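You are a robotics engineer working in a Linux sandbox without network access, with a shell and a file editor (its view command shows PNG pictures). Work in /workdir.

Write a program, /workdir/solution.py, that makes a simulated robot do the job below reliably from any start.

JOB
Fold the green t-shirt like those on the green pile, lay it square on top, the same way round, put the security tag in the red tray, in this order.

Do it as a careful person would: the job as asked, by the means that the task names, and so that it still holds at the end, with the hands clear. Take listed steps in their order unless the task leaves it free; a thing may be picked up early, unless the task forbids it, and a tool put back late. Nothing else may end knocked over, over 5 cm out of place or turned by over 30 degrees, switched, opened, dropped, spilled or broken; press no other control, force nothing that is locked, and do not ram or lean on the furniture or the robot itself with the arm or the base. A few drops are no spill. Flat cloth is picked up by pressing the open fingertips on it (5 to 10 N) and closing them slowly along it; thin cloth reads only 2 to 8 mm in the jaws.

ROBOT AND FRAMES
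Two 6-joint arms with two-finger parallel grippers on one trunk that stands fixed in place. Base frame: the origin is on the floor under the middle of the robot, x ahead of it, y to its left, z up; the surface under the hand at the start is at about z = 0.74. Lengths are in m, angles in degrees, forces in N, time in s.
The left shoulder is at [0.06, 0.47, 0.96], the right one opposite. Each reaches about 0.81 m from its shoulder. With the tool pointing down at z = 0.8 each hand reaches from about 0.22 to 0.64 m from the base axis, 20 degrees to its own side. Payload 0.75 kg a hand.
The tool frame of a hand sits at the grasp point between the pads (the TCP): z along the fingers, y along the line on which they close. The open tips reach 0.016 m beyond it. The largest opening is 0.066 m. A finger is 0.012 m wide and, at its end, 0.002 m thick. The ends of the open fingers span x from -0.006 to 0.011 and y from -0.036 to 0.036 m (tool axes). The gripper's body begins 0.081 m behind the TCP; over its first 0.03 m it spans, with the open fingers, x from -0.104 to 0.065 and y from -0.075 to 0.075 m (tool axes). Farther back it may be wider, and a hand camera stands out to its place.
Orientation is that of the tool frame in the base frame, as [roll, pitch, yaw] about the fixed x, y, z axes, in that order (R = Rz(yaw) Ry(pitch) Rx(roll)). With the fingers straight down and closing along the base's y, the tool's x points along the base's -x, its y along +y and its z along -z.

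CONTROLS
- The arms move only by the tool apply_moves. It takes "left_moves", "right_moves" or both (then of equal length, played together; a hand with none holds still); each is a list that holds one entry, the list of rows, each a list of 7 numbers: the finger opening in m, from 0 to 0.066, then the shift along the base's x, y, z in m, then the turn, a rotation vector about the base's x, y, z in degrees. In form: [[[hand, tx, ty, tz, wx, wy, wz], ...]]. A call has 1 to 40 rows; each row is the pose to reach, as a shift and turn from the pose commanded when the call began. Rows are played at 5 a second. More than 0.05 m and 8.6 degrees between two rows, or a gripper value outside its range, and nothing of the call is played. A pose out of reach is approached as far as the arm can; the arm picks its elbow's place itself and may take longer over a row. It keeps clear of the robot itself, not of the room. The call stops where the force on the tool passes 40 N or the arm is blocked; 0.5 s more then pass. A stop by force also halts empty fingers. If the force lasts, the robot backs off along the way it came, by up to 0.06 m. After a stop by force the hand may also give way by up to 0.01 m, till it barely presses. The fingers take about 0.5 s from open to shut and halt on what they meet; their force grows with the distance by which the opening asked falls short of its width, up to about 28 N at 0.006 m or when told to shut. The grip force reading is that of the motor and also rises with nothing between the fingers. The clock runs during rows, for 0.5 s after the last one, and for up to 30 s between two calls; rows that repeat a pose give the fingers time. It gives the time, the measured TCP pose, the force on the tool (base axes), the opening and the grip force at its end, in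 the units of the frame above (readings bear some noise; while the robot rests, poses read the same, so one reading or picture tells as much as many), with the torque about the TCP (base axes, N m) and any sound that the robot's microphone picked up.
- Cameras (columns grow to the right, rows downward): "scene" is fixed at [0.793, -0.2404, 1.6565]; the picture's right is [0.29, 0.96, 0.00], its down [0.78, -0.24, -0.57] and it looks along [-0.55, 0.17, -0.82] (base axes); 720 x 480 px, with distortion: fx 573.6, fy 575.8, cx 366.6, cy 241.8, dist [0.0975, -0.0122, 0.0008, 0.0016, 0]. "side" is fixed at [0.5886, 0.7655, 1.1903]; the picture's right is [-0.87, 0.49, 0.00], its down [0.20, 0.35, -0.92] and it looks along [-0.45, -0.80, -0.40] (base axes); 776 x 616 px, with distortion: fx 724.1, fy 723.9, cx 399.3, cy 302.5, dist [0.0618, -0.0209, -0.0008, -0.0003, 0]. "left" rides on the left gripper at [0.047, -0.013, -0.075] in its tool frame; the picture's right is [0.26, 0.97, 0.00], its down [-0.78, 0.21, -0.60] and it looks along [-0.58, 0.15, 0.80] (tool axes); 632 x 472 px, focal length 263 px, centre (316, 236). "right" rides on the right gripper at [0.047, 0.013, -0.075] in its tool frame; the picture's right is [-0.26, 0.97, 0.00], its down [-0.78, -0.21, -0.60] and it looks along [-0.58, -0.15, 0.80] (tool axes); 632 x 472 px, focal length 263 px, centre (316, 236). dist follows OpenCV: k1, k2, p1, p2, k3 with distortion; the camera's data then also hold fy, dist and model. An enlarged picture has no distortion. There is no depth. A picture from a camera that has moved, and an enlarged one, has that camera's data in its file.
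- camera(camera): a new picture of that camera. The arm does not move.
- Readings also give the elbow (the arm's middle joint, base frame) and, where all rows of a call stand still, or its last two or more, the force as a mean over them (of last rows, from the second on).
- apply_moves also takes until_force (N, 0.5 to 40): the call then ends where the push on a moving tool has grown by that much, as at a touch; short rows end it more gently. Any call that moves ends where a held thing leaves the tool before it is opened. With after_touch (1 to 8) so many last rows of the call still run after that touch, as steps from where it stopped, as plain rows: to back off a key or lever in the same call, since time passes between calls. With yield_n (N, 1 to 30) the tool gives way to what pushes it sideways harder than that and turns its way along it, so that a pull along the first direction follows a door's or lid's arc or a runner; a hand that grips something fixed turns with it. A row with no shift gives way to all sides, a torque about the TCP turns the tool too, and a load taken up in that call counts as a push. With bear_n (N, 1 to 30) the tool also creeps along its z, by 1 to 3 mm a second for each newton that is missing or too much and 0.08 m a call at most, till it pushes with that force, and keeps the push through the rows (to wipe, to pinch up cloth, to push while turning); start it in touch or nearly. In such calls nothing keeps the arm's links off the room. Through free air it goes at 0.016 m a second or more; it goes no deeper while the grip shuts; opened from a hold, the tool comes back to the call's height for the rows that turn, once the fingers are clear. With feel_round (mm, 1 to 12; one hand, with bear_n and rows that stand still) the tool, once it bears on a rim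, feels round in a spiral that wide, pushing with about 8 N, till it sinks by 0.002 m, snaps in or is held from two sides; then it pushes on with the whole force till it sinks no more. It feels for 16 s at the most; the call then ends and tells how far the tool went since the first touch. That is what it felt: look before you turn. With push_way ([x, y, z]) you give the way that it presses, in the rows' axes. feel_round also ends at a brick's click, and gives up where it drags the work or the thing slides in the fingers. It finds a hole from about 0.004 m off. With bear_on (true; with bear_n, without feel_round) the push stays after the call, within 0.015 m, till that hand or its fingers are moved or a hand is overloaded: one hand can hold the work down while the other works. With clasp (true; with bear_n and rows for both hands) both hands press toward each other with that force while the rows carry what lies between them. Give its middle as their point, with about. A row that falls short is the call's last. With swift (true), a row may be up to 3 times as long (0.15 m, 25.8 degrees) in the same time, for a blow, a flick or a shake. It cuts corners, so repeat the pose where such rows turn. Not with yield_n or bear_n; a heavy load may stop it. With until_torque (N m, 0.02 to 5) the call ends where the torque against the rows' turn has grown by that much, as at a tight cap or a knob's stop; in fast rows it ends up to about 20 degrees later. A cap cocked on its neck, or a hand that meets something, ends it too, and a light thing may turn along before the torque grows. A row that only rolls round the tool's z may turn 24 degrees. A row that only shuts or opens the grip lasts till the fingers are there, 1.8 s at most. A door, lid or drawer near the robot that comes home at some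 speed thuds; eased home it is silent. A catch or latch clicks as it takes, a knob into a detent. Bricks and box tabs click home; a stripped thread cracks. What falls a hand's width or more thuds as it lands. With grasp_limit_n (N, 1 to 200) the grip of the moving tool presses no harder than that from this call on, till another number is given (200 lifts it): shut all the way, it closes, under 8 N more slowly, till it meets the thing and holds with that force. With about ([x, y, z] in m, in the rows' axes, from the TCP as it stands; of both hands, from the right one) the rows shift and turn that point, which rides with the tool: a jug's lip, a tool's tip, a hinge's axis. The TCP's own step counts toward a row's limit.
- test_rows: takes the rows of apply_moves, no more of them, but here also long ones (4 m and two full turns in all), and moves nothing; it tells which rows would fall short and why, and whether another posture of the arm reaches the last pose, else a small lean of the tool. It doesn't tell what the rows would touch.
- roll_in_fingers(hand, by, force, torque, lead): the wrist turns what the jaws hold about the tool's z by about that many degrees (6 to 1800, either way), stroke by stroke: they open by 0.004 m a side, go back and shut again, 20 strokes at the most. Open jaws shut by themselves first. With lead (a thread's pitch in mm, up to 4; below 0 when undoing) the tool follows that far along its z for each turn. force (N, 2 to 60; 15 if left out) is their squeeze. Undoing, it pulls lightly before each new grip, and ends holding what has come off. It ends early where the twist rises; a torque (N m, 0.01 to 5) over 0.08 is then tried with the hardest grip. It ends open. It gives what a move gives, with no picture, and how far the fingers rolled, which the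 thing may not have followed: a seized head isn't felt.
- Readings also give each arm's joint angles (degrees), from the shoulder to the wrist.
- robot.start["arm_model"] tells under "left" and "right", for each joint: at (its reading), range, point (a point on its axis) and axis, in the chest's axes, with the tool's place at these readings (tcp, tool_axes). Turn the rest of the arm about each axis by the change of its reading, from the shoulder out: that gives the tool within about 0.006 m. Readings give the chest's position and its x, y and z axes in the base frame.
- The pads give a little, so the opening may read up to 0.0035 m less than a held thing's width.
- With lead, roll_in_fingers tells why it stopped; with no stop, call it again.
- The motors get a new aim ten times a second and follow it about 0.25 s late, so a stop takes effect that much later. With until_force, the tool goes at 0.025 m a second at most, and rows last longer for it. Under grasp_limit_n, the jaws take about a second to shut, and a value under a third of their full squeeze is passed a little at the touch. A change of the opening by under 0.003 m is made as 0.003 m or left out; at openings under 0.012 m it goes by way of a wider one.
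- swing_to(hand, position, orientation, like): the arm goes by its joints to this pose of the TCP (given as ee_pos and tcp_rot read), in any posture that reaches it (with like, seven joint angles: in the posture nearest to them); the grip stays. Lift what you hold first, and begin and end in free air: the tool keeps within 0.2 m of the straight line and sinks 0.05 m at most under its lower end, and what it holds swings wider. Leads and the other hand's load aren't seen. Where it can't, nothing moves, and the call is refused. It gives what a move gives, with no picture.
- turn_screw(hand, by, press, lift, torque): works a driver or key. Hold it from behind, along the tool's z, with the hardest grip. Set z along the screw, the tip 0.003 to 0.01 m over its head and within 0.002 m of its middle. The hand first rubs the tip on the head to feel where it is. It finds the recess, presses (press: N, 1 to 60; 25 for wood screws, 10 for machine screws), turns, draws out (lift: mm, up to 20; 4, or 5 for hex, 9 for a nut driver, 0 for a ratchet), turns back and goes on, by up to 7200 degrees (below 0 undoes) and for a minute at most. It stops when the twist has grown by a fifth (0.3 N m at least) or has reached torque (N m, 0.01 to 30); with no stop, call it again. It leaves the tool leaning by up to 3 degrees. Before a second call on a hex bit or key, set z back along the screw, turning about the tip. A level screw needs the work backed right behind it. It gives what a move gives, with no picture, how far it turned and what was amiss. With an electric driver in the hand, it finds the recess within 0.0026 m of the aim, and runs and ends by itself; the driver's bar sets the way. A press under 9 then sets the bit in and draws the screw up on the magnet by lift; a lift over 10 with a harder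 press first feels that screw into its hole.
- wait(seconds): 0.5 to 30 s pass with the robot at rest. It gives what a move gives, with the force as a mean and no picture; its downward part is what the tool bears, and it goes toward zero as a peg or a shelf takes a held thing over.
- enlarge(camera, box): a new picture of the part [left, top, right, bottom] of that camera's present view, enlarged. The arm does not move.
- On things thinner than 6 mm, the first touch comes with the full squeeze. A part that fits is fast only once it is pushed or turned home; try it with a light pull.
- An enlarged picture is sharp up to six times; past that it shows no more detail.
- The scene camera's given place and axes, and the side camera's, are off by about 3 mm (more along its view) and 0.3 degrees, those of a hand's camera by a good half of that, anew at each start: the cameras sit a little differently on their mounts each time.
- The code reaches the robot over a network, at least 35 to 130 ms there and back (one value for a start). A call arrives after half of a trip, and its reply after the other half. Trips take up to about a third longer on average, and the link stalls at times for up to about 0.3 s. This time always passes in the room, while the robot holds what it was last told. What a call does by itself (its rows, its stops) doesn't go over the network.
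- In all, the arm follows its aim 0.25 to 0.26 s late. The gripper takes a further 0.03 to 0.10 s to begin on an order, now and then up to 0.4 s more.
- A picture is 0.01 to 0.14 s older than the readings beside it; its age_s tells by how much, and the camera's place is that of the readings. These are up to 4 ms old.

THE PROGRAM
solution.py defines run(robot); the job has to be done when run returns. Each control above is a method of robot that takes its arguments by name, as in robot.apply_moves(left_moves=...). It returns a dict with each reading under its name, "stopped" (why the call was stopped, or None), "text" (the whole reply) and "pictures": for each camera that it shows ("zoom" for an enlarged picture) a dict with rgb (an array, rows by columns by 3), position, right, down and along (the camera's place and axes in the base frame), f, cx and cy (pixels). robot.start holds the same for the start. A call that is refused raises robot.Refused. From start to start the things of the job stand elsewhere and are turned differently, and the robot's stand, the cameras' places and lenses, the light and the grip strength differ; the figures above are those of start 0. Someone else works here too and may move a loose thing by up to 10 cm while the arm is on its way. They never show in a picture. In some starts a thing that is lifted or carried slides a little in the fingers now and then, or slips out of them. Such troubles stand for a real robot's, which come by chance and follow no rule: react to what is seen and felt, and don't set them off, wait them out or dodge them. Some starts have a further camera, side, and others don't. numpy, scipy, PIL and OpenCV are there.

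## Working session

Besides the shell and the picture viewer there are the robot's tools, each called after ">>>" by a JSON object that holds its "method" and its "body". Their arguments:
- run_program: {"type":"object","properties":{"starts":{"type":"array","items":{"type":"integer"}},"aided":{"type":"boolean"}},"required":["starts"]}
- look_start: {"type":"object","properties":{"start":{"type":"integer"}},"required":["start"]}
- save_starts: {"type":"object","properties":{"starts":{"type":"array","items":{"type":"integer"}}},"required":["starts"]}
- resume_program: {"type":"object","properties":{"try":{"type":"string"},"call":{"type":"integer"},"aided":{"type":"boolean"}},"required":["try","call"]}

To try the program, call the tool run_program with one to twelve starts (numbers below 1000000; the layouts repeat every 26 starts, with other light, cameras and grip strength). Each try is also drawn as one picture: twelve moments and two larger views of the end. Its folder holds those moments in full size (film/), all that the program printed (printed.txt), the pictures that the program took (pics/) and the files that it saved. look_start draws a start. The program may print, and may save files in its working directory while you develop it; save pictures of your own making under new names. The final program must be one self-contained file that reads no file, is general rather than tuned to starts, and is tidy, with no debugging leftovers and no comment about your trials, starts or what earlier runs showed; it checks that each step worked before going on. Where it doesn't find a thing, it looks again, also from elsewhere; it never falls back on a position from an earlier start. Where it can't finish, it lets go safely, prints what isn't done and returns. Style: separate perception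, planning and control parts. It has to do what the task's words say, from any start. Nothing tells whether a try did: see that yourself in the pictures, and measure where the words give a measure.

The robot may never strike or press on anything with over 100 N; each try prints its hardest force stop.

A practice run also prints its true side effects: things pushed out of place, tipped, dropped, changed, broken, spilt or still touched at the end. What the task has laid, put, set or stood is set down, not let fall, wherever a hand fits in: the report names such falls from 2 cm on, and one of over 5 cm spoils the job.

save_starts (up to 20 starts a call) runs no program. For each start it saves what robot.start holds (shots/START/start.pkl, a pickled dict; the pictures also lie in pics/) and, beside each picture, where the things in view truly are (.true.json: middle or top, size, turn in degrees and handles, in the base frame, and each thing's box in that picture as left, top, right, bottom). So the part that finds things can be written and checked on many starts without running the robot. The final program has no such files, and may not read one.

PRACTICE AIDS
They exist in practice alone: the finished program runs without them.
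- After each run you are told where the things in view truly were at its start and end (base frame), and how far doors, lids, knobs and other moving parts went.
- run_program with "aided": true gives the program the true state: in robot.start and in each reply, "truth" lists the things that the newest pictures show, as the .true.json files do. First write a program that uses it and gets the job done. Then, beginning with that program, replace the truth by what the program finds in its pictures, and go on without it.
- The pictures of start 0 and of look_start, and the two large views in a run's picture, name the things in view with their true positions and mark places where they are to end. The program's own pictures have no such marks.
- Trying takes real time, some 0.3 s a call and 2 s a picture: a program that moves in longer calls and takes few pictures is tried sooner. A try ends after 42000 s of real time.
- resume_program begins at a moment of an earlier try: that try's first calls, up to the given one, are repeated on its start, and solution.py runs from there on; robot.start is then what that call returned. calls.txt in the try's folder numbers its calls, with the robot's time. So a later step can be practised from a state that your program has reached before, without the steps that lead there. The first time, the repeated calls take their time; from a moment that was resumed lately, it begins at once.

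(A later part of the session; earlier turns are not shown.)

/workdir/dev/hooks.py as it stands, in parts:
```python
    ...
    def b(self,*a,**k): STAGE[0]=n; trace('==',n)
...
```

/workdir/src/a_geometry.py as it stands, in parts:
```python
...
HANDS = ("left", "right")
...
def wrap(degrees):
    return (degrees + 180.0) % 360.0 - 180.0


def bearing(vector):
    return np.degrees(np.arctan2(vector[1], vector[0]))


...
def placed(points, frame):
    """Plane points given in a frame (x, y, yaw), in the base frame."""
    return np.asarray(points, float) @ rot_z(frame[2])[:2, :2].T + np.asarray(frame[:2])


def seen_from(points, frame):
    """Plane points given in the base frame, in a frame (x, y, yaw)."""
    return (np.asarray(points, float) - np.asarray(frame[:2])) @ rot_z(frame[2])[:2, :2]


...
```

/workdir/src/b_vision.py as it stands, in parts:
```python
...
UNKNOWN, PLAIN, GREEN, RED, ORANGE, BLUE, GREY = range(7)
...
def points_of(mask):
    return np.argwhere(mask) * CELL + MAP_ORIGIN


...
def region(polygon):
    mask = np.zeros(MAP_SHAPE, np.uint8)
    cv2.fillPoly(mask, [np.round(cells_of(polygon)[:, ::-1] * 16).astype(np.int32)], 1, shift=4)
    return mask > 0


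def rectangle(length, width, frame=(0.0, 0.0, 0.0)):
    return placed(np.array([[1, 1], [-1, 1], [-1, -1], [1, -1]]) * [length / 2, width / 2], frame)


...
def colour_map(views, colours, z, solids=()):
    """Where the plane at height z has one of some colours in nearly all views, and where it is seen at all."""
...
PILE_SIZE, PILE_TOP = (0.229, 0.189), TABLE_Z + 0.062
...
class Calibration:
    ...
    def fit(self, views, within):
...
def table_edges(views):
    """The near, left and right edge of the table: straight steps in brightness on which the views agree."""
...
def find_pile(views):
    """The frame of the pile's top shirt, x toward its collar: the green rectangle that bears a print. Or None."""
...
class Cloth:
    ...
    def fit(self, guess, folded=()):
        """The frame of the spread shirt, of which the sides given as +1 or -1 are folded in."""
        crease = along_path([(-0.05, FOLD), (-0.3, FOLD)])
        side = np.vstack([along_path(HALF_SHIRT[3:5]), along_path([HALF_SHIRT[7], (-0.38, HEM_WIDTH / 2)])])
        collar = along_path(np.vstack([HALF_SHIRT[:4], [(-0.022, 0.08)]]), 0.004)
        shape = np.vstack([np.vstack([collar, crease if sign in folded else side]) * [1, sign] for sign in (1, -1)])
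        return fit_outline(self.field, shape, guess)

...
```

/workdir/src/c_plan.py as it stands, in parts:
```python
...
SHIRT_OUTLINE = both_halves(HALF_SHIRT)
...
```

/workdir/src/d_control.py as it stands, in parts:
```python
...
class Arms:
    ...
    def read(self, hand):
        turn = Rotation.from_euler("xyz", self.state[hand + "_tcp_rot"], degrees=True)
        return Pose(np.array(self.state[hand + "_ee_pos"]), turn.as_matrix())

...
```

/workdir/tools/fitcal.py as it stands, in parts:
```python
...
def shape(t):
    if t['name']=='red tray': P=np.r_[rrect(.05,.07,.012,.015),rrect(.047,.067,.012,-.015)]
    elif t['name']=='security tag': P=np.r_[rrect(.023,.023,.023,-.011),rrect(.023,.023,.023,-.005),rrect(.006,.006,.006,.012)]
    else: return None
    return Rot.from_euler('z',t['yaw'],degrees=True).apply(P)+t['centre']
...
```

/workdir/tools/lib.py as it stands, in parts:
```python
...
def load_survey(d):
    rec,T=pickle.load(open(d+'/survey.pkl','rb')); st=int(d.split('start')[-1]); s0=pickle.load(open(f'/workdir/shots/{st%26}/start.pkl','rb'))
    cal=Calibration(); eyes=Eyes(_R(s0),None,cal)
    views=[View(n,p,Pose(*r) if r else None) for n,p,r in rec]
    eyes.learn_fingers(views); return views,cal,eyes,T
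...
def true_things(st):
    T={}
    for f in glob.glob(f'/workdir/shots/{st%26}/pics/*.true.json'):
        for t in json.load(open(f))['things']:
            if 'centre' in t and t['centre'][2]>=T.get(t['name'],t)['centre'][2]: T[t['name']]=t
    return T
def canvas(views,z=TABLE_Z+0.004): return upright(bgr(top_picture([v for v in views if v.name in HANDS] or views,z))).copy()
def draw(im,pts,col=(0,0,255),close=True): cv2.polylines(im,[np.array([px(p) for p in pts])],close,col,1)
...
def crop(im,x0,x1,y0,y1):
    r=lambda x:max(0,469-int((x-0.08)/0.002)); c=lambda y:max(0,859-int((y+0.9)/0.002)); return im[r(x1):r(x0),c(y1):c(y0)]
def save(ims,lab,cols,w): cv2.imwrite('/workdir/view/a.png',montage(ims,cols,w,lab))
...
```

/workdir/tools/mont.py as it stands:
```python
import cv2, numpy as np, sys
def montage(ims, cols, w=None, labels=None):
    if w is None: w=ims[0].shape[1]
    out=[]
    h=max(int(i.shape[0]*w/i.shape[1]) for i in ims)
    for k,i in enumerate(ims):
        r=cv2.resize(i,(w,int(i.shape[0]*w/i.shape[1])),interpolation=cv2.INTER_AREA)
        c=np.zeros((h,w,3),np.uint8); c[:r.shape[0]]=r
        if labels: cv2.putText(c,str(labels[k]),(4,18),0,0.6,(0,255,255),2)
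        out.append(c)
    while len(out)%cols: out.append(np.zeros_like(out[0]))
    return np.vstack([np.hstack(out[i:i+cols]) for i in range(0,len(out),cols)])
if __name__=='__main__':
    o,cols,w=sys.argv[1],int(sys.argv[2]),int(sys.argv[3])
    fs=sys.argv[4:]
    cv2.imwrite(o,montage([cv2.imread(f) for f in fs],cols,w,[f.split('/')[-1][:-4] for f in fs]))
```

```bash
cd /workdir && python3 tools/seq.py 009 190 line,stretch,flat && python3 - <<'E'
import cv2,numpy as np
im=cv2.imread('/workdir/view/a.png'); print(im.shape); h=im.shape[0]//2
cv2.imwrite('/workdir/view/b.png',np.hstack([im[:h],im[h:2*h]]))
E
cat old/src009/e_job.py | sed -n 30,125p
```

```text
(1900, 760, 3)
    def cloth_in(self, views):
        return find_cloth(views, [block(PILE_SIZE[0] + 0.035, PILE_SIZE[1] + 0.03, self.pile, PILE_TOP + 0.003)])

    def look(self, y=None):
        """The shirt as both hands see it from above."""
        y = self.place[1] if y is None else y
        views = []
        for x, z in ((0.28, 1.1), (0.47, 1.07)):
            views += self.hands.views({hand: (x, y + 0.16 * SIDE[hand], z) for hand in HANDS})
        return self.cloth_in(views)

    def take(self, pinches, cloth, opening=0.036):
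        self.hands.hover(pinches, opening)
        self.hands.pinch(pinches, opening)

    # ---------------------------------------------------------------- spreading

    def fetch(self, cloth, tip):
        """Drags the shirt so that a tip of it comes within the left hand's reach."""
        inner = points_of(cloth.field < -0.008)[::7]
        for spot in inner[np.argsort(np.linalg.norm(inner - tip, axis=1))]:
            pinch = pinch_at("right", spot) or pinch_at("left", spot)
            if pinch:
                break
        else:
            raise Trouble("the shirt is out of reach")
        self.take([pinch], cloth, 0.05)
        goal = spot + np.array([0.47, 0.04]) - tip
        self.hands.carry({pinch.hand: [at(spot, TABLE_Z + 0.02), at(goal, TABLE_Z + 0.02), at(goal, TABLE_Z + 0.01)]}, 0.15)
        self.hands.release(opening=0.04)

    def stretch(self, cloth):
        """Hangs the shirt from a tip, takes the tip farthest from that too, and lays it out between them."""
        y = self.place[1]
        tip = cloth.tips()[0]
        pinch = pinch_at("left", tip + 0.014 * cloth.inward(tip))
        if pinch is None or pinch.lean > 40:
            return self.fetch(cloth, tip)
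        self.take([pinch], cloth, 0.05)
        x = max(0.48, self.near_edge + 0.2)
        self.hands.carry({"left": [at(pinch.spot, 0.9), (x, y - 0.08, 1.23), (x, y - 0.1, 1.19),
                                   (x, y + 0.06, 0.98), (x, y + 0.27, 0.8)]})
        cloth = self.cloth_in(self.hands.views({"right": (x - 0.15, y - 0.16, 1.08)}))
        held = self.arms.tip("left")[:2]
        tip = max(cloth.outline, key=lambda point: distance(point, held) - 0.35 * point[0])
        self.take([pinch_at("right", tip + 0.014 * cloth.inward(tip))], cloth, 0.05)
        half = min(0.22, distance(tip, held) / 2 + 0.02)
        start = max(self.near_edge + 0.02, 0.27)
        path = ((x - 0.06, 0.95), (start, 1.1), (start, 1.06), (start + 0.15, 0.92), (start + 0.35, 0.765))
        self.hands.carry({hand: [(ahead, y + SIDE[hand] * half, z) for ahead, z in path] for hand in HANDS})
        self.hands.release(opening=0.04)

    def lay_by_hem(self, cloth, hem):
        """Lifts the shirt by the corners of its hem and draws it out flat toward the robot."""
        corners = {hand: cloth.corner(np.r_[placed([0.0, SIDE[hand] * HEM_WIDTH / 2], hem), hem[2]],
                                      np.array([-1.0, SIDE[hand]])) for hand in HANDS}
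        pinches = [pinch_at(hand, placed([0.01, -0.02 * SIDE[hand]], (*corners[hand], hem[2])), hem[2], 30.0)
                   for hand in HANDS]
        if None in pinches:
            raise Trouble("the hem is out of reach")
        self.take(pinches, cloth)
        span = HEM_WIDTH - 0.034
        y, end = self.place[1], self.place[0] - SHIRT_LENGTH + 0.01
        top = TABLE_Z + SHIRT_LENGTH + 0.025
        far, farther = farthest_for_both(y, span, top), farthest_for_both(y, span, top - 0.06)
        path = ((hem[0] + 0.05, 0.86, 0), (far - 0.2, top - 0.1, 0), (far - 0.1, top, 0), (far, top, 0),
                (farther, top - 0.06, 0), ((farther + end) / 2 + 0.02, 0.93, 25), (end + 0.04, 0.775, 25))
        self.hands.carry({hand: [Hold((x, y + SIDE[hand] * span / 2, z), -90.0 * SIDE[hand], lean, 0.0)
                                 for x, z, lean in path] for hand in HANDS})
        self.hands.carry({hand: [Hold((end, y + SIDE[hand] * span / 2, TABLE_Z + 0.012), None, 25.0, 0.0)]
                          for hand in HANDS}, 0.08)
        self.hands.release((-0.012, 0.0))

    def spread(self, cloth):
        """Works on the shirt until it lies flat, face down, with its hem toward the robot."""
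        for _ in range(5):
            misfit, hem = min([item for item in cloth.hems() if abs(wrap(item[1][2])) < 40], key=lambda item: item[0],
                              default=(1.0, None))
            if misfit < 0.007:
                frame = cloth.fit(cloth.collar_end(hem))
                if cloth.share(placed(SHIRT_OUTLINE, frame)) > 0.86:
                    return cloth, frame
                self.lay_by_hem(cloth, hem)
            else:
                self.stretch(cloth)
            cloth = self.look()
        raise Trouble("the shirt did not spread")

    # ---------------------------------------------------------------- folding

    def fold_sides(self, cloth, frame):
        folded = []
        for side in (1, -1):
            for turn in range(3):
                move = side_fold(cloth, frame, side, turn == 0)
                if move is None:
```

View /workdir/view/b.png

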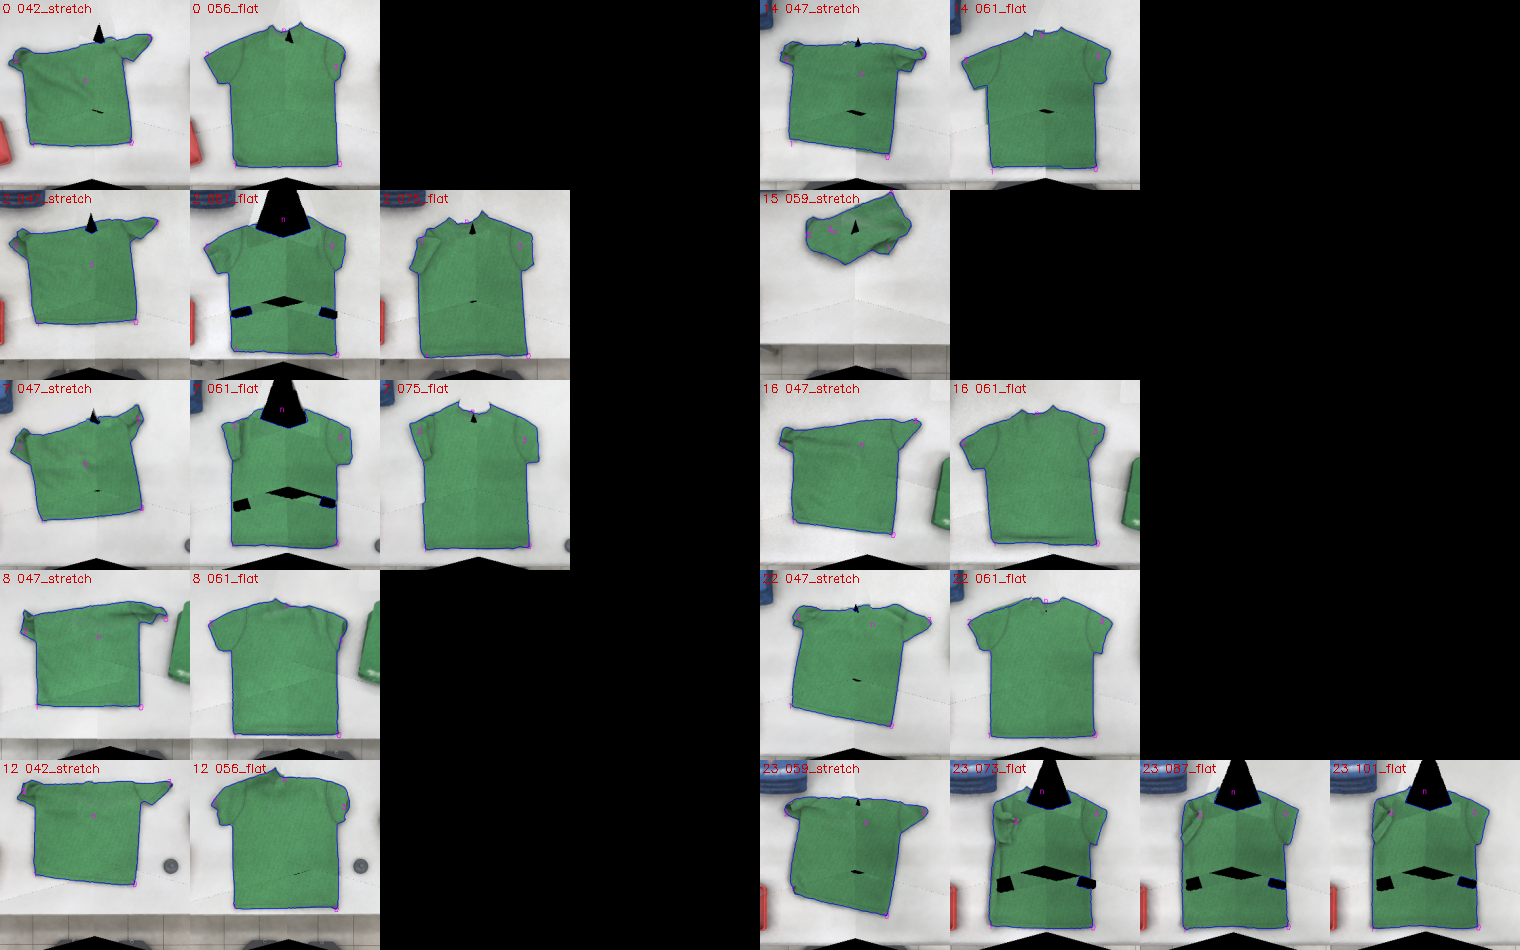

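```bash
cd /workdir && python3 tools/seq.py 009_start0,009_start14,009_start16,009_start22,010_start7,010_start19 240 flat,side
```

```text
(no output)
```

View /workdir/view/a.png

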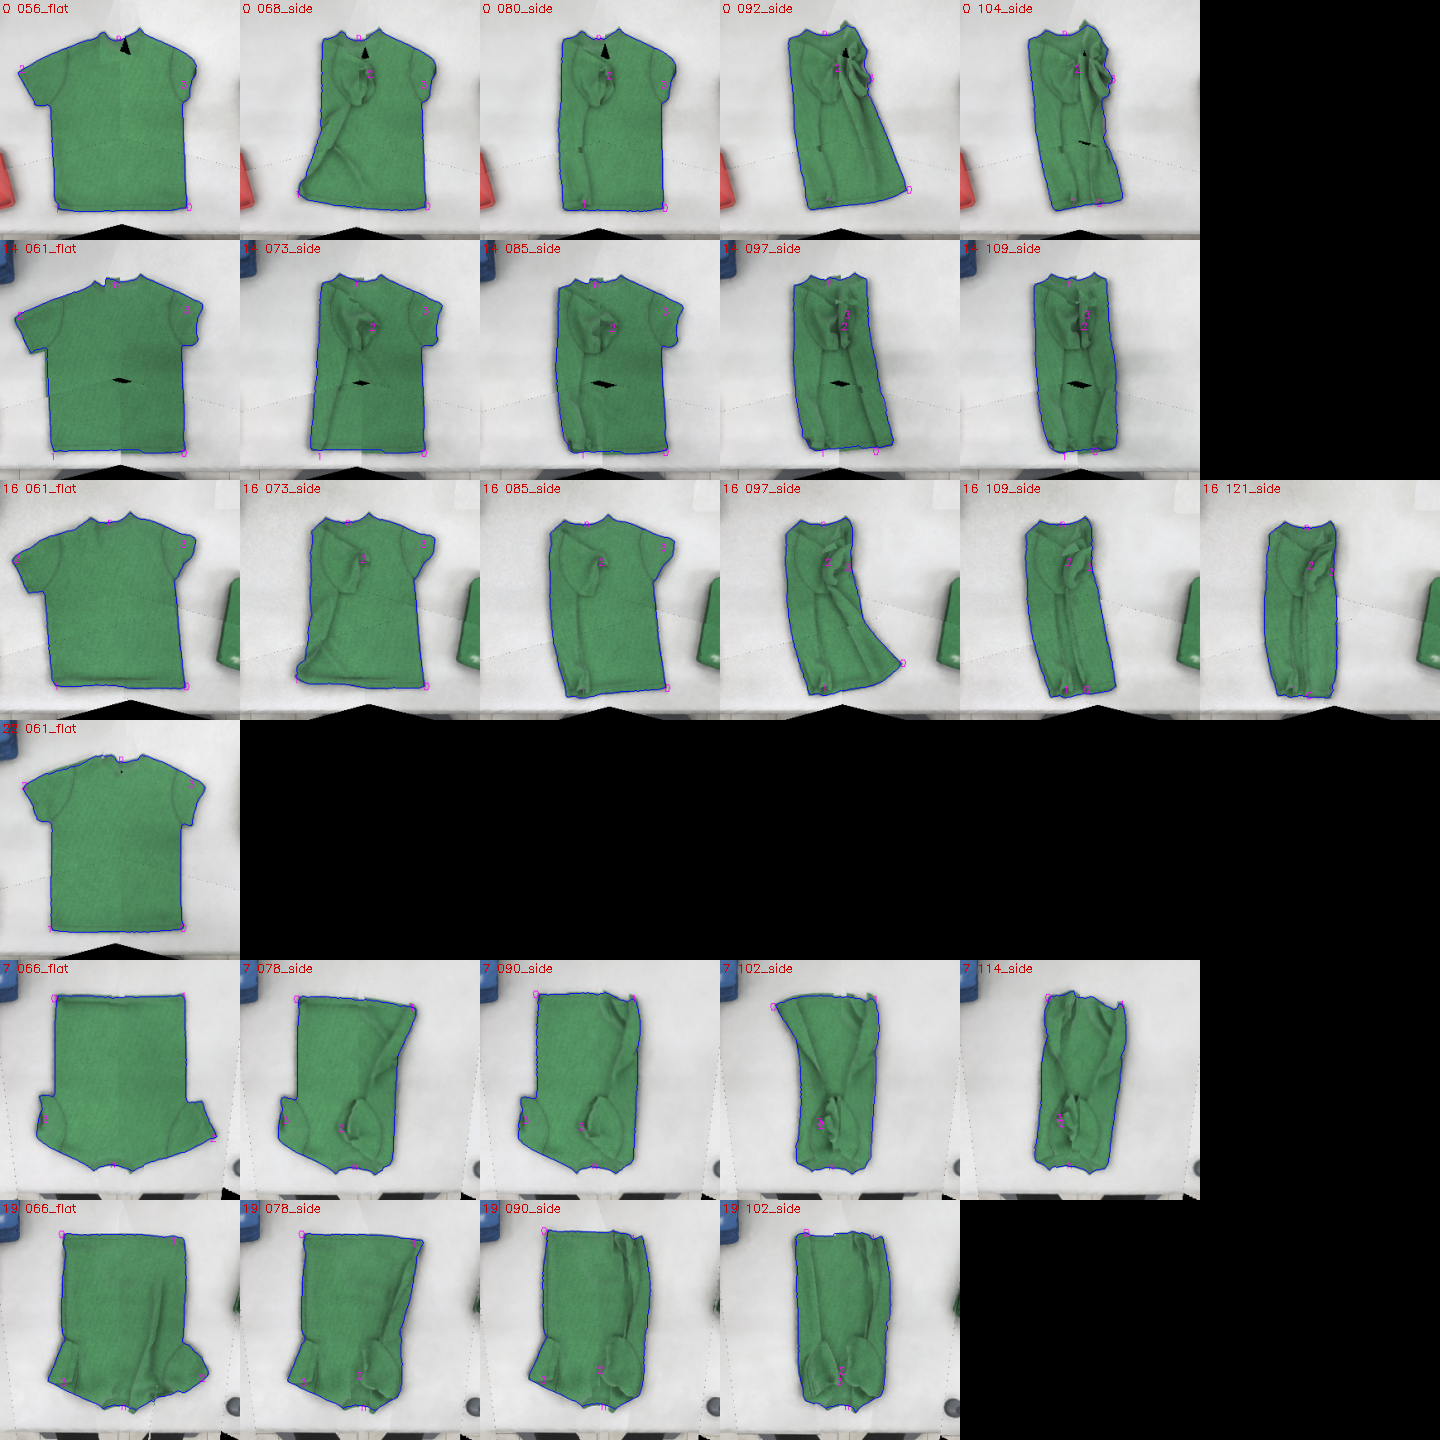

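```bash
cd /workdir && python3 - <<'E'
exec(open('tools/lib.py').read())
ims=[]
for st in range(26):
    T=true_things(st)
    if st==0: print({k:{a:b for a,b in v.items() if a not in('box',)} for k,v in T.items()})
    f=lambda n:(' '.join(f'{x:.2f}' for x in T[n]['centre'][:2])+f" {T[n].get('yaw',0):4.0f}") if n in T else '-'
    print(st,'|',f('green t-shirt')[:10],'| pile',f('folded green t-shirt'),'| tag',f('security tag')[:10],'| tray',f('red tray'),'|',[ (k[:12],np.round(v['centre'][:2],2).tolist()) for k,v in T.items() if k not in('green t-shirt','folded green t-shirt','security tag','red tray')])
E
```

```text
{'green t-shirt': {'name': 'green t-shirt', 'centre': [0.485, 0.009, 0.768], 'corners': [[0.387, -0.078, 0.744], [0.546, -0.094, 0.757], [0.556, 0.107, 0.755], [0.453, 0.103, 0.783]], 'top_z': 0.819, 'own_corners': [[0.538, -0.048, 0.742], [0.448, -0.013, 0.741], [0.547, 0.069, 0.741], [0.531, 0.026, 0.777]], 'lies_open': 0.22, 'neck': [0.521, 0.035, 0.769]}, 'security tag': {'name': 'security tag', 'centre': [0.309, -0.448, 0.751], 'size': [0.046, 0.046, 0.023], 'yaw': 12.0, 'tilt': 0, 'foot_top_z': [0.74, 0.763]}, 'red tray': {'name': 'red tray', 'centre': [0.339, 0.314, 0.755], 'size': [0.1, 0.14, 0.03], 'yaw': -75.0, 'tilt': 0, 'foot_top_z': [0.74, 0.77]}, 'folded green t-shirt': {'name': 'folded green t-shirt', 'centre': [0.516, -0.397, 0.792], 'size': [0.189, 0.229, 0.021], 'yaw': -78.0, 'tilt': 0, 'foot_top_z': [0.782, 0.802]}}
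0 | 0.48 0.01  | pile 0.52 -0.40  -78 | tag 0.31 -0.45 | tray 0.34 0.31  -75 | []
1 | 0.40 0.12  | pile - | tag 0.37 -0.26 | tray 0.41 0.34  -77 | []
2 | 0.47 -0.17 | pile 0.57 -0.53 -106 | tag 0.32 -0.43 | tray 0.49 0.14  -60 | []
3 | 0.41 -0.12 | pile 0.50 -0.59  -76 | tag 0.33 -0.41 | tray 0.35 0.11 -111 | []
4 | 0.43 -0.16 | pile 0.49 -0.50  -76 | tag 0.27 -0.60 | tray 0.48 0.20 -116 | []
5 | 0.51 -0.09 | pile - | tag 0.30 -0.31 | tray 0.42 0.19  -97 | []
6 | 0.47 0.17  | pile 0.56 -0.21  -71 | tag 0.28 -0.38 | tray - | []
7 | 0.42 -0.09 | pile 0.50 -0.47  -74 | tag 0.28 -0.29 | tray 0.40 0.28  -82 | []
8 | 0.49 0.22  | pile 0.53 -0.17  -99 | tag 0.48 -0.38 | tray 0.50 0.41  -68 | []
9 | 0.51 -0.21 | pile 0.56 -0.50 -110 | tag 0.32 -0.51 | tray 0.39 0.11  -96 | []
10 | 0.39 0.04  | pile 0.50 -0.31  -69 | tag 0.30 -0.20 | tray 0.42 0.32 -120 | []
11 | 0.52 -0.09 | pile - | tag 0.33 -0.28 | tray 0.39 0.24  -67 | []
12 | 0.55 0.16  | pile 0.55 -0.34  -72 | tag 0.46 -0.17 | tray 0.46 0.42 -104 | []
13 | 0.48 -0.13 | pile 0.59 -0.43 -101 | tag 0.27 -0.41 | tray 0.48 0.15 -108 | []
14 | 0.42 -0.07 | pile 0.54 -0.50  -79 | tag 0.35 -0.37 | tray 0.38 0.20  -53 | []
15 | 0.60 -0.10 | pile - | tag 0.51 -0.38 | tray 0.47 0.25 -108 | []
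16 | 0.46 0.15  | pile 0.42 -0.18 -101 | tag 0.35 -0.38 | tray 0.38 0.36 -117 | []
17 | 0.55 -0.18 | pile 0.59 -0.64  -73 | tag 0.33 -0.40 | tray 0.41 0.15 -119 | []
18 | 0.37 0.03  | pile 0.40 -0.45  -84 | tag 0.31 -0.28 | tray 0.45 0.27 -129 | []
19 | 0.46 -0.09 | pile - | tag 0.28 -0.28 | tray 0.37 0.26  -60 | []
20 | 0.51 0.15  | pile 0.63 -0.20  -98 | tag 0.41 -0.15 | tray 0.38 0.38 -120 | []
21 | 0.49 0.03  | pile 0.56 -0.39 -115 | tag 0.34 -0.25 | tray 0.34 0.28  -74 | []
22 | 0.43 -0.07 | pile 0.58 -0.39  -95 | tag 0.40 -0.48 | tray 0.50 0.25 -107 | []
23 | 0.48 -0.19 | pile 0.54 -0.50  -98 | tag 0.30 -0.43 | tray 0.35 0.06 -107 | []
24 | 0.45 0.07  | pile 0.45 -0.36  -61 | tag 0.26 -0.44 | tray 0.37 0.30  -93 | []
25 | 0.45 0.06  | pile 0.52 -0.43 -118 | tag 0.32 -0.34 | tray 0.39 0.26  -54 | []
```

```bash
cd /workdir && sed -n '/^def work_place/,/^def mirrored/p' old/src009/c_plan.py; grep -h "cal " runs/009_*/trace.txt runs/010_*/trace.txt | cut -c1-170; cat runs/009_start14/trace.txt | grep -v own | cut -c1-150 | head -60; grep -il "someone\|moved by\|slip" runs/*/*.txt | head
```

```text
def work_place(near_edge, obstacles):
    """The frame for the spread shirt: as near the robot and its middle as the things on its right allow."""
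    for y in np.arange(0.0, 0.16, 0.01):
        frame = np.array([max(near_edge + 0.015, 0.26) + SHIRT_LENGTH, y, 0.0])
        if all(gap(placed(SHIRT_OUTLINE, frame), polygon) > 0.035 for polygon in obstacles):
            break
    return frame


def tray_berth(tray, place, near_edge, left_edge):
    """Where the tray stands out of the shirt's way; None if it does so already."""
    swept = cv2.convexHull(placed(SHIRT_OUTLINE, place).astype(np.float32))[:, 0]
    if tray[1] > place[1] and gap(swept, rectangle(*TRAY_SIZE[:2], tray)) > 0.07:
        return None
    return np.array([max(near_edge + 0.1, 0.33), min(left_edge - 0.07, place[1] + 0.37), 0.0])


def farthest_for_both(y, span, z):
    """The largest x at which both hands reach their ends of a span."""
    return next((x for x in np.arange(0.74, 0.4, -0.01)
                 if all(reaches(hand, np.array([x, y + SIDE[hand] * span / 2, z])) for hand in HANDS)), 0.4)


def mirrored(point, frame, side):
[23 16s 31r] cal 0.31931390319996417 edges 0.23000000417232513 0.5920001268386841 place [0.69 0.   0.  ] pile [ 0.508 -0.399 12.311] tray [ 0.338  0.314 15.03 ] tag [ 0.3
[23 17s 31r] cal 0.25845914866445924 edges 0.320000022649765 0.692000150680542 place [0.765 0.06  0.   ] pile [ 0.554 -0.344 21.346] tray [  0.461   0.419 -14.888] tag [ 
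[23 16s 36r] cal 0.35385198869663737 edges 0.24000000953674316 0.4900000989437103 place [0.69 0.   0.  ] pile [ 0.538 -0.501  9.284] tray [ 0.386  0.197 38.128] tag [ 0.3
[23 18s 29r] cal 0.34194701079413153 edges 0.320000022649765 0.44200000166893005 place [0.765 0.    0.   ] pile [  0.576  -0.581 -19.872] tray [  0.475   0.246 -18.82 ] t
[23 16s 31r] cal 1.0229001222357892 edges 0.23200000822544098 0.6940001249313354 place [0.69 0.15 0.  ] pile [ 0.423 -0.185 -9.988] tray [  0.383   0.366 -26.612] tag [  
[23 17s 31r] cal 0.3871082619986508 edges 0.2760000228881836 0.39400002360343933 place [0.721 0.    0.   ] pile [  0.56   -0.523 -15.196] tray [ 0.492  0.143 30.621] tag 
[23 16s 36r] cal 0.5780332141466664 edges 0.2280000001192093 0.4920000731945038 place [0.69 0.   0.  ] pile [ 0.572 -0.393 -4.544] tray [  0.497   0.248 -16.873] tag [ 0.
[23 18s 30r] cal 0.2949323083050655 edges 0.23000000417232513 0.3920000493526459 place [0.69 0.   0.  ] pile [ 0.535 -0.496 -7.269] tray [  0.351   0.056 -17.25 ] tag [ 0
[23 16s 35r] cal 0.3140869157940178 edges 0.2280000001192093 0.4920000731945038 place [0.69 0.   0.  ] pile [ 0.49  -0.466 16.769] tray [0.399 0.282 8.398] tag [ 0.277 -0
[23 17s 35r] cal 0.4431983674028422 edges 0.27400001883506775 0.7420001029968262 place [0.719 0.15  0.   ] pile [ 0.531 -0.172 -8.89 ] tray [ 0.5    0.408 22.117] tag [ 0
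[23 16s 40r] cal 0.3212651368925881 edges 0.23000000417232513 0.5900001525878906 place [  0.25   0.   180.  ] pile [ 0.506 -0.399 11.563] tray [ 0.338  0.315 15.04 ] tag 
[23 17s 40r] cal 0.4519328980922587 edges 0.23200000822544098 0.6440000534057617 place [  0.25   0.08 180.  ] pile [ 0.49  -0.313 18.044] tray [  0.416   0.32  150.229] t
[23 17s 46r] cal 0.36382135784334235 edges 0.24000000953674316 0.4900000989437103 place [  0.25   0.   180.  ] pile [ 0.539 -0.501  8.29 ] tray [ 0.387  0.197 38.052] tag
[23 16s 46r] cal 0.4287740602416776 edges 0.23200000822544098 0.5440001487731934 place [  0.25   0.01 180.  ] pile [ 0.394 -0.452  7.726] tray [  0.451   0.273 141.886] t
[23 17s 39r] cal 0.3224262506088936 edges 0.23200000822544098 0.4880000054836273 place [  0.25   0.   180.  ] pile [  0.571  -0.382 -18.318] tray [ 0.376  0.26  29.492] t
[23 17s 48r] cal 0.3707688415378709 edges 0.2760000228881836 0.3959999978542328 place [  0.261  -0.034 180.   ] pile [  0.558  -0.527 -14.233] tray [ 0.493  0.145 30.677]
[23 16s 46r] cal 0.406974619727434 edges 0.24199999868869781 0.5920001268386841 place [  0.25   0.07 180.  ] pile [  0.559  -0.387 -22.915] tray [ 0.344  0.284 16.248] ta
[23 16s 49r] cal 0.6258005523501622 edges 0.23000000417232513 0.4900000989437103 place [  0.25   0.   180.  ] pile [ 0.574 -0.389 -6.637] tray [  0.498   0.246 -16.72 ] t
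[23 18s 42r] cal 0.3718170954240797 edges 0.2280000001192093 0.5900001525878906 place [  0.25   0.   180.  ] pile [ 0.449 -0.368 31.968] tray [ 0.373  0.299 -2.511] tag [
[23 16s 43r] cal 0.4487315585944291 edges 0.23200000822544098 0.5860000848770142 place [  0.25   0.   180.  ] pile [  0.511  -0.433 -26.279] tray [ 0.389  0.253 35.77 ] t
[23 17s 44r] cal 0.29190128895010864 edges 0.23400001227855682 0.4400000274181366 place [  0.25   0.   180.  ] pile [ 0.502 -0.591 17.71 ] tray [  0.355   0.106 -20.946] 
[23 17s 43r] cal 0.3192771976539397 edges 0.2280000001192093 0.49400004744529724 place [  0.25   0.   180.  ] pile [ 0.488 -0.467 15.766] tray [0.399 0.282 8.437] tag [  
[23 16s 36r] cal 0.35385198869663737 edges 0.24000000953674316 0.4900000989437103 place [0.69 0.   0.  ] pile [ 0.538 -0.501  9.284] tray [ 0.386  0.1
[28 32s 50r] seen l[0.335 0.418 0.807] w34.5/0 Fz-4.8 r[ 0.459 -0.169  1.143] w66.0/0 Fz-7.8 
[28 32s 50r] == stretch
[30 39s 55r] pinch left [0.467 0.029 0.74 ] -47 5
[32 53s 230r] pinched l[0.466 0.023 0.747] w4.8/2 Fz9.7 r[ 0.333 -0.398  1.063] w66.0/0 Fz2.0 
[33 59s 291r] carried l[0.484 0.275 0.798] w3.0/22 Fz2.0 r[ 0.333 -0.398  1.063] w66.0/0 Fz2.3 
[35 61s 308r] seen l[0.483 0.275 0.797] w3.0/23 Fz2.3 r[ 0.328 -0.165  1.081] w66.0/0 Fz-5.2 
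[37 63s 329r] pinch right [ 0.413 -0.112  0.74 ] 45 5
[39 77s 469r] pinched l[0.483 0.275 0.797] w3.0/22 Fz3.7 r[ 0.414 -0.111  0.749] w4.5/8 Fz8.4 
[40 82s 530r] carried l[0.612 0.216 0.76 ] w3.0/23 Fz2.6 r[ 0.611 -0.214  0.756] w3.9/6 Fz2.6 
[47 88s 552r] seen l[0.473 0.164 1.072] w66.0/0 Fz-3.9 r[ 0.471 -0.163  1.075] w66.0/0 Fz-7.5 
[47 88s 552r] fit [ 0.662  0.037 -1.18 ] share 0.679 hem -0.328
[47 88s 552r] == flat
[50 93s 556r] pinch left [0.363 0.179 0.74 ] -98 5 right [ 0.323 -0.082  0.74 ] 82 5
[52 102s 634r] pinched l[0.366 0.178 0.745] w3.3/11 Fz10.4 r[ 0.326 -0.081  0.748] w3.3/19 Fz9.2 
[53 109s 698r] carried l[0.305 0.139 0.776] w2.7/8 Fz3.3 r[ 0.306 -0.14   0.773] w2.7/18 Fz2.8 
[54 110s 708r] carried l[0.299 0.14  0.769] w2.7/9 Fz6.2 r[ 0.297 -0.14   0.767] w2.7/18 Fz4.1 
[61 118s 730r] seen l[0.475 0.16  1.073] w65.7/0 Fz-6.8 r[ 0.475 -0.161  1.073] w65.7/0 Fz-6.9 
[61 118s 730r] fit [ 0.696 -0.002 -1.927] share 0.947 hem -0.422
[61 118s 730r] == side
[63 121s 732r] pinch left [0.586 0.245 0.74 ] -2 5
[65 125s 749r] pinched l[0.59  0.24  0.746] w1.8/23 Fz8.7 r[ 0.337 -0.399  1.064] w65.7/0 Fz2.7 
[66 128s 778r] carried l[ 0.58  -0.046  0.753] w1.8/22 Fz6.5 r[ 0.337 -0.399  1.065] w65.7/0 Fz1.9 
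[73 135s 800r] seen l[0.469 0.16  1.08 ] w65.7/0 Fz2.0 r[ 0.47  -0.16   1.068] w65.7/0 Fz-3.4 
[73 135s 800r] fit [ 0.7    0.003 -0.934] share 0.76 hem -0.426
[75 138s 802r] pinch left [0.285 0.111 0.74 ] -1 5
[77 142s 826r] pinched l[0.285 0.11  0.747] w3.9/23 Fz8.8 r[ 0.334 -0.397  1.062] w65.7/0 Fz1.4 
[78 144s 841r] carried l[0.288 0.049 0.75 ] w3.6/23 Fz4.8 r[ 0.334 -0.397  1.062] w65.7/0 Fz2.4 
[85 149s 867r] seen l[0.471 0.158 1.077] w65.7/0 Fz-6.7 r[ 0.471 -0.159  1.069] w65.7/0 Fz-7.5 
[85 149s 867r] fit [0.691 0.015 1.948] share 0.737 hem -0.422
[87 152s 869r] pinch right [ 0.575 -0.173  0.74 ] 2 5
[89 156s 899r] pinched l[0.331 0.398 1.065] w65.7/0 Fz2.1 r[ 0.576 -0.169  0.75 ] w4.2/22 Fz11.1 
[90 159s 932r] carried l[0.331 0.398 1.065] w65.7/0 Fz2.1 r[ 0.577 -0.001  0.759] w3.9/22 Fz8.1 
[97 165s 963r] seen l[0.469 0.161 1.07 ] w65.7/0 Fz-6.1 r[ 0.469 -0.16   1.074] w66.0/0 Fz-6.7 
[97 165s 963r] fit [0.699 0.025 2.273] share 0.564 hem -0.422
[99 168s 965r] pinch right [ 0.293 -0.116  0.74 ] 2 5
[101 173s 998r] pinched l[0.331 0.397 1.061] w65.7/0 Fz2.1 r[ 0.294 -0.113  0.75 ] w3.3/23 Fz9.0 
[102 175s 1016r] carried l[0.331 0.397 1.061] w65.7/0 Fz2.0 r[ 0.294 -0.031  0.753] w3.3/23 Fz7.4 
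[109 185s 1068r] seen l[0.471 0.158 1.069] w65.7/0 Fz-2.8 r[ 0.469 -0.159  1.072] w66.0/0 Fz-7.5 
[109 185s 1068r] fit [0.702 0.023 2.849] share 0.531 hem -0.43
[109 185s 1068r] == half
[111 190s 1071r] pinch right [0.282 0.002 0.74 ] 93 5
[113 198s 1140r] pinched l[0.331 0.399 1.062] w65.7/0 Fz1.9 r[0.286 0.004 0.749] w7.5/4 Fz7.8 
[114 200s 1156r] carried l[0.331 0.399 1.062] w65.7/0 Fz2.1 r[ 0.208 -0.002  0.841] w3.6/22 Fz-2.7 
[116 202s 1172r] seen l[0.498 0.224 1.05 ] w65.7/0 Fz-5.9 r[ 0.208 -0.002  0.841] w3.6/22 Fz-3.8 
[116 202s 1172r] fit [0.598 0.022 7.193] share 0.147 hem -0.13
[118 208s 1223r] carried l[0.332 0.4   1.059] w65.7/0 Fz3.9 r[0.552 0.02  0.769] w3.3/22 Fz3.3 
[125 216s 1248r] seen l[0.47  0.161 1.067] w65.7/0 Fz-6.2 r[ 0.471 -0.16   1.076] w66.0/0 Fz-7.8 
[125 216s 1248r] fit [0.606 0.016 2.823] share 0.265 hem -0.216
[125 216s 1248r] == pile
[127 220s 1250r] pinch right [0.4   0.006 0.74 ] 93 5
[129 224s 1282r] pinched l[0.33  0.396 1.061] w65.7/0 Fz1.4 r[0.403 0.007 0.752] w5.1/17 Fz7.9 
[130 232s 1331r] carried l[0.33  0.396 1.061] w65.7/0 Fz1.7 r[ 0.648 -0.479  1.047] w4.2/14 Fz-6.4 
[133 236s 1370r] carried l[0.33  0.396 1.061] w65.7/0 Fz2.0 r[ 0.435 -0.517  0.82 ] w4.2/14 Fz0.7 
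[138 243s 1384r] onpile l[0.33  0.396 1.061] w65.7/0 Fz2.6 r[ 0.538 -0.502  1.079] w66.0/0 Fz-6.5 
```

```bash
cd /workdir && ls runs/010_start7 runs/010_start7/film | head -70; cat runs/010_start7/printed.txt; grep -A12 "half" runs/010_start7/trace.txt | cut -c1-220 | head -30; cat runs/010_start3/trace.txt | cut -c1-200
```

```text
runs/010_start7:
calls.txt
film
film.png
m028_start.pkl
m028_start.png
m040_line.pkl
m040_line.png
m053_stretch.pkl
m053_stretch.png
m066_flat.pkl
m066_flat.png
m078_side.pkl
m078_side.png
m090_side.pkl
m090_side.png
m102_side.pkl
m102_side.png
m114_side.pkl
m114_side.png
m128_half.pkl
m128_half.png
m136_dragpile.pkl
m136_dragpile.png
m143_onpile.pkl
m143_onpile.png
pics
printed.txt
solution.py
trace.txt

runs/010_start7/film:
00_0s.png
01_14s.png
02_38s.png
03_53s.png
04_74s.png
05_97s.png
06_116s.png
07_140s.png
08_169s.png
09_199s.png
10_230s.png
11_250s.png
[114 182s 817r] half 0.15 {'left': np.float64(-0.07199999999999991), 'right': np.float64(0.06999999999999991)} {'left': np.float64(-0.022000000000000568), 'right': np.float64(-0.02400000000000057)} [Pinch(hand='left', sp
[117 186s 820r] pinch left [0.296 0.093 0.74 ] -96 30 right [ 0.283 -0.048  0.74 ] 84 30
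[119 199s 906r] pinched l[0.299 0.092 0.751] w1.8/27 Fz8.9 r[ 0.284 -0.049  0.751] w2.1/10 Fz10.2 
      own [0.676, 0.115, 0.751] [0.668, -0.109, 0.759] [0.373, 0.049, 0.754] [0.386, 0.058, 0.765] neck [0.272, 0.026, 0.744] open 0.56 top 0.781
[120 205s 941r] carried l[0.676 0.058 0.774] w1.8/27 Fz10.9 r[ 0.667 -0.091  0.761] w1.8/10 Fz5.2 
      own [0.695, 0.12, 0.751] [0.675, -0.123, 0.753] [0.614, 0.022, 0.754] [0.594, 0.067, 0.75] neck [0.664, -0.018, 0.77] open 0.3 top 0.781
[128 211s 965r] seen l[0.587 0.193 1.115] w66.0/0 Fz-6.6 r[ 0.586 -0.189  1.111] w65.7/0 Fz3.5 
      own [0.695, 0.12, 0.751] [0.664, -0.135, 0.75] [0.612, 0.022, 0.754] [0.594, 0.067, 0.75] neck [0.704, -0.028, 0.743] open 0.32 top 0.779
[128 211s 965r] package [ 0.605 -0.001 -6.102] [0.224 0.25 ]
[130 216s 967r] pinch right [ 0.594 -0.11   0.74 ] -6 25
[132 225s 1034r] pinched l[0.33  0.4   1.068] w66.0/0 Fz3.6 r[ 0.595 -0.101  0.754] w7.2/12 Fz7.6 
      own [0.692, 0.119, 0.751] [0.655, -0.145, 0.748] [0.613, 0.016, 0.753] [0.593, 0.061, 0.75] neck [0.706, -0.033, 0.742] open 0.32 top 0.779
[133 230s 1081r] carried l[0.33  0.4   1.068] w66.0/0 Fz2.0 r[ 0.447 -0.321  0.749] w6.9/12 Fz9.0 
[23 17s 44r] cal 0.29190128895010864 edges 0.23400001227855682 0.4400000274181366 place [  0.25   0.   180.  ] pile [ 0.502 -0.591 17.71 ] tray [  0.355   0.106 -20.946] tag [ 0.326 -0.409 -5.771]
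[27 28s 51r] 0 [(array([ 0.504, -0.589,  0.792]), -76.0), (array([ 0.51 , -0.592,  0.771]), -74.0), (array([ 0.514, -0.583,  0.75 ]), -77.0)]
[27 28s 53r] found [ 0.509 -0.59  14.645]
[31 36s 61r] pressdrag l[0.334 0.399 1.063] w66.0/0 Fz2.9 r[ 0.481 -0.541  0.798] w66.0/0 Fz8.7 
      own [0.479, -0.155, 0.742] [0.383, -0.15, 0.741] [0.453, -0.041, 0.741] [0.45, -0.087, 0.776] neck [0.438, -0.082, 0.769] open 0.22 top 0.819
[35 42s 68r] 1 [(array([ 0.48 , -0.542,  0.792]), -76.0), (array([ 0.486, -0.545,  0.771]), -75.0), (array([ 0.49 , -0.536,  0.75 ]), -77.0)]
[35 42s 69r] found [ 0.485 -0.546 16.679]
[37 51s 79r] pushed l[0.334 0.399 1.063] w66.0/0 Fz2.0 r[ 0.47  -0.519  0.745] w66.0/0 Fz-3.7 
      own [0.479, -0.155, 0.742] [0.383, -0.15, 0.741] [0.453, -0.041, 0.741] [0.45, -0.087, 0.776] neck [0.438, -0.082, 0.769] open 0.22 top 0.819
[42 58s 85r] 2 [(array([ 0.44 , -0.422,  0.792]), -72.0), (array([ 0.446, -0.427,  0.771]), -71.0), (array([ 0.452, -0.423,  0.75 ]), -73.0)]
[42 58s 85r] found [ 0.445 -0.427 19.716]
```

```bash
cd /workdir && python3 - <<'E'
exec(open('tools/lib.py').read())
ims=[];lab=[]
for st in (6,8,16,20,12,15):
    views,cal,eyes,T=load_survey(f'runs/006_start{st}'); cal.fit(views,0.09); e=table_edges(views)
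    im=canvas(views); draw(im,placed(SHIRT_OUTLINE,(max(e[0]+0.015,0.26)+0.43,0,0)))
    ims.append(crop(im,0.1,1.0,-0.85,0.8)); lab.append(f'{st} {np.round(e,2)}')
save(ims,lab,3,600)
E
```

```text
(no output)
```

View /workdir/view/a.png

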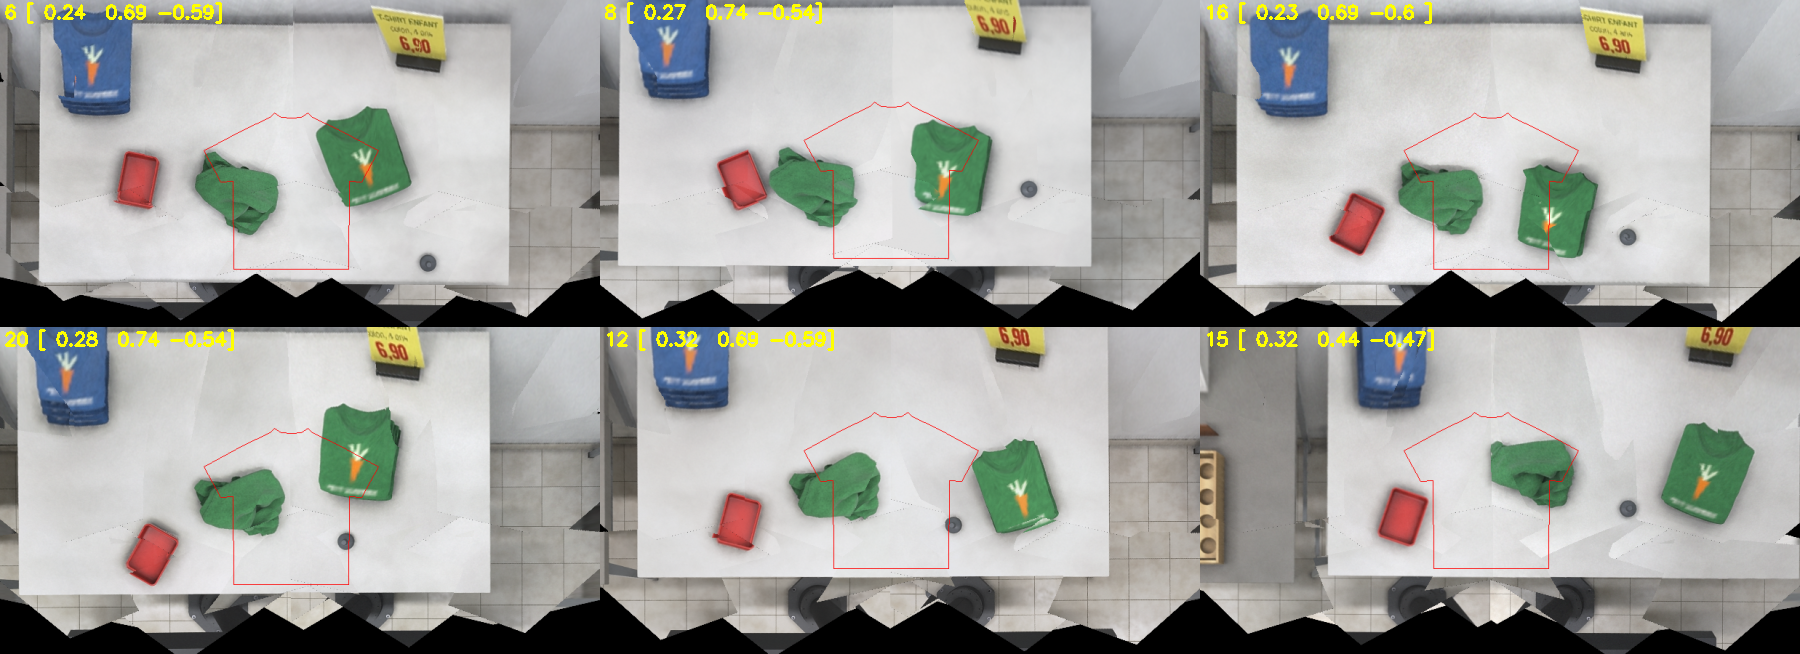

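```bash
cd /workdir && cat > /tmp/p.py <<'E'
exec(open('/workdir/tools/lib.py').read())
ims=[];lab=[]
for st in (0,3,4,6,8,12,16,18,20,23):
    views,cal,eyes,T=load_survey(f'runs/006_start{st}'); cal.fit(views,0.09); views=[v for v in views if v.name in HANDS]
    t=true_things(st)['folded green t-shirt']; F=np.r_[t['centre'][:2],t['yaw']+90]
    f=find_pile(views); inside=region(rectangle(0.22,0.17,f))
    o=colour_map(views,(ORANGE,),PILE_TOP)[0]&inside; w=colour_map(views,(PLAIN,),PILE_TOP)[0]&inside
    lo=seen_from(points_of(o),F); lw=seen_from(points_of(w),F); tx=lw[lw[:,0]<lo[:,0].min()]
    ax=np.linalg.svd(tx-tx.mean(0))[2][0]
    print(st,'outline err',seen_from(f[:2],F),round(wrap(f[2]-F[2]),1),'orange',lo.mean(0),len(lo),'text',tx.mean(0),len(tx),round(wrap(2*(bearing(ax)-90))/2,1),'cal',cal.things.get('green print',[0,0,0])[2])
    im=canvas(views,PILE_TOP); draw(im,rectangle(*PILE_SIZE,F)); ims.append(crop(im,F[0]-.17,F[0]+.17,F[1]-.17,F[1]+.17)); lab.append(str(st))
save(ims,lab,5,300)
E
python3 /tmp/p.py
```

```text
0 outline err [-0.01   0.001] 0.1 orange [-0.047  0.004] 189 text [-0.104  0.007] 278 4.9 cal 0.7961752981163115
3 outline err [-0.002  0.   ] 1.1 orange [-0.042  0.002] 193 text [-0.098 -0.013] 334 1.4 cal 0
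4 outline err [-0.005  0.   ] -1.2 orange [-0.047 -0.001] 181 text [-0.1    0.017] 404 -2.1 cal 0.795760815200785
6 outline err [ 0.    -0.005] 2.7 orange [-0.044  0.   ] 195 text [-0.097 -0.015] 306 1.6 cal 0.7957308882033999
8 outline err [ 0.001 -0.003] 0.4 orange [-0.044  0.   ] 177 text [-0.096  0.009] 348 0.1 cal 0.7956493027111298
12 outline err [-0.017  0.004] -3.4 orange [-0.048  0.004] 171 text [-0.109  0.027] 623 -2.0 cal 0.7952043625145669
16 outline err [ 0.001 -0.002] 0.4 orange [-0.044  0.001] 184 text [-0.099  0.004] 312 -0.0 cal 0.7965091348428595
18 outline err [-0.001  0.003] 1.3 orange [-0.047  0.003] 191 text [-0.102  0.01 ] 292 2.8 cal 0.7964808211864115
20 outline err [-0.005  0.   ] 0.9 orange [-0.043  0.004] 177 text [-0.097  0.01 ] 308 2.0 cal 0.7967358619393589
23 outline err [-0.007  0.003] -0.1 orange [-0.045  0.003] 189 text [-0.098 -0.007] 266 -1.0 cal 0.7983440889835455
```

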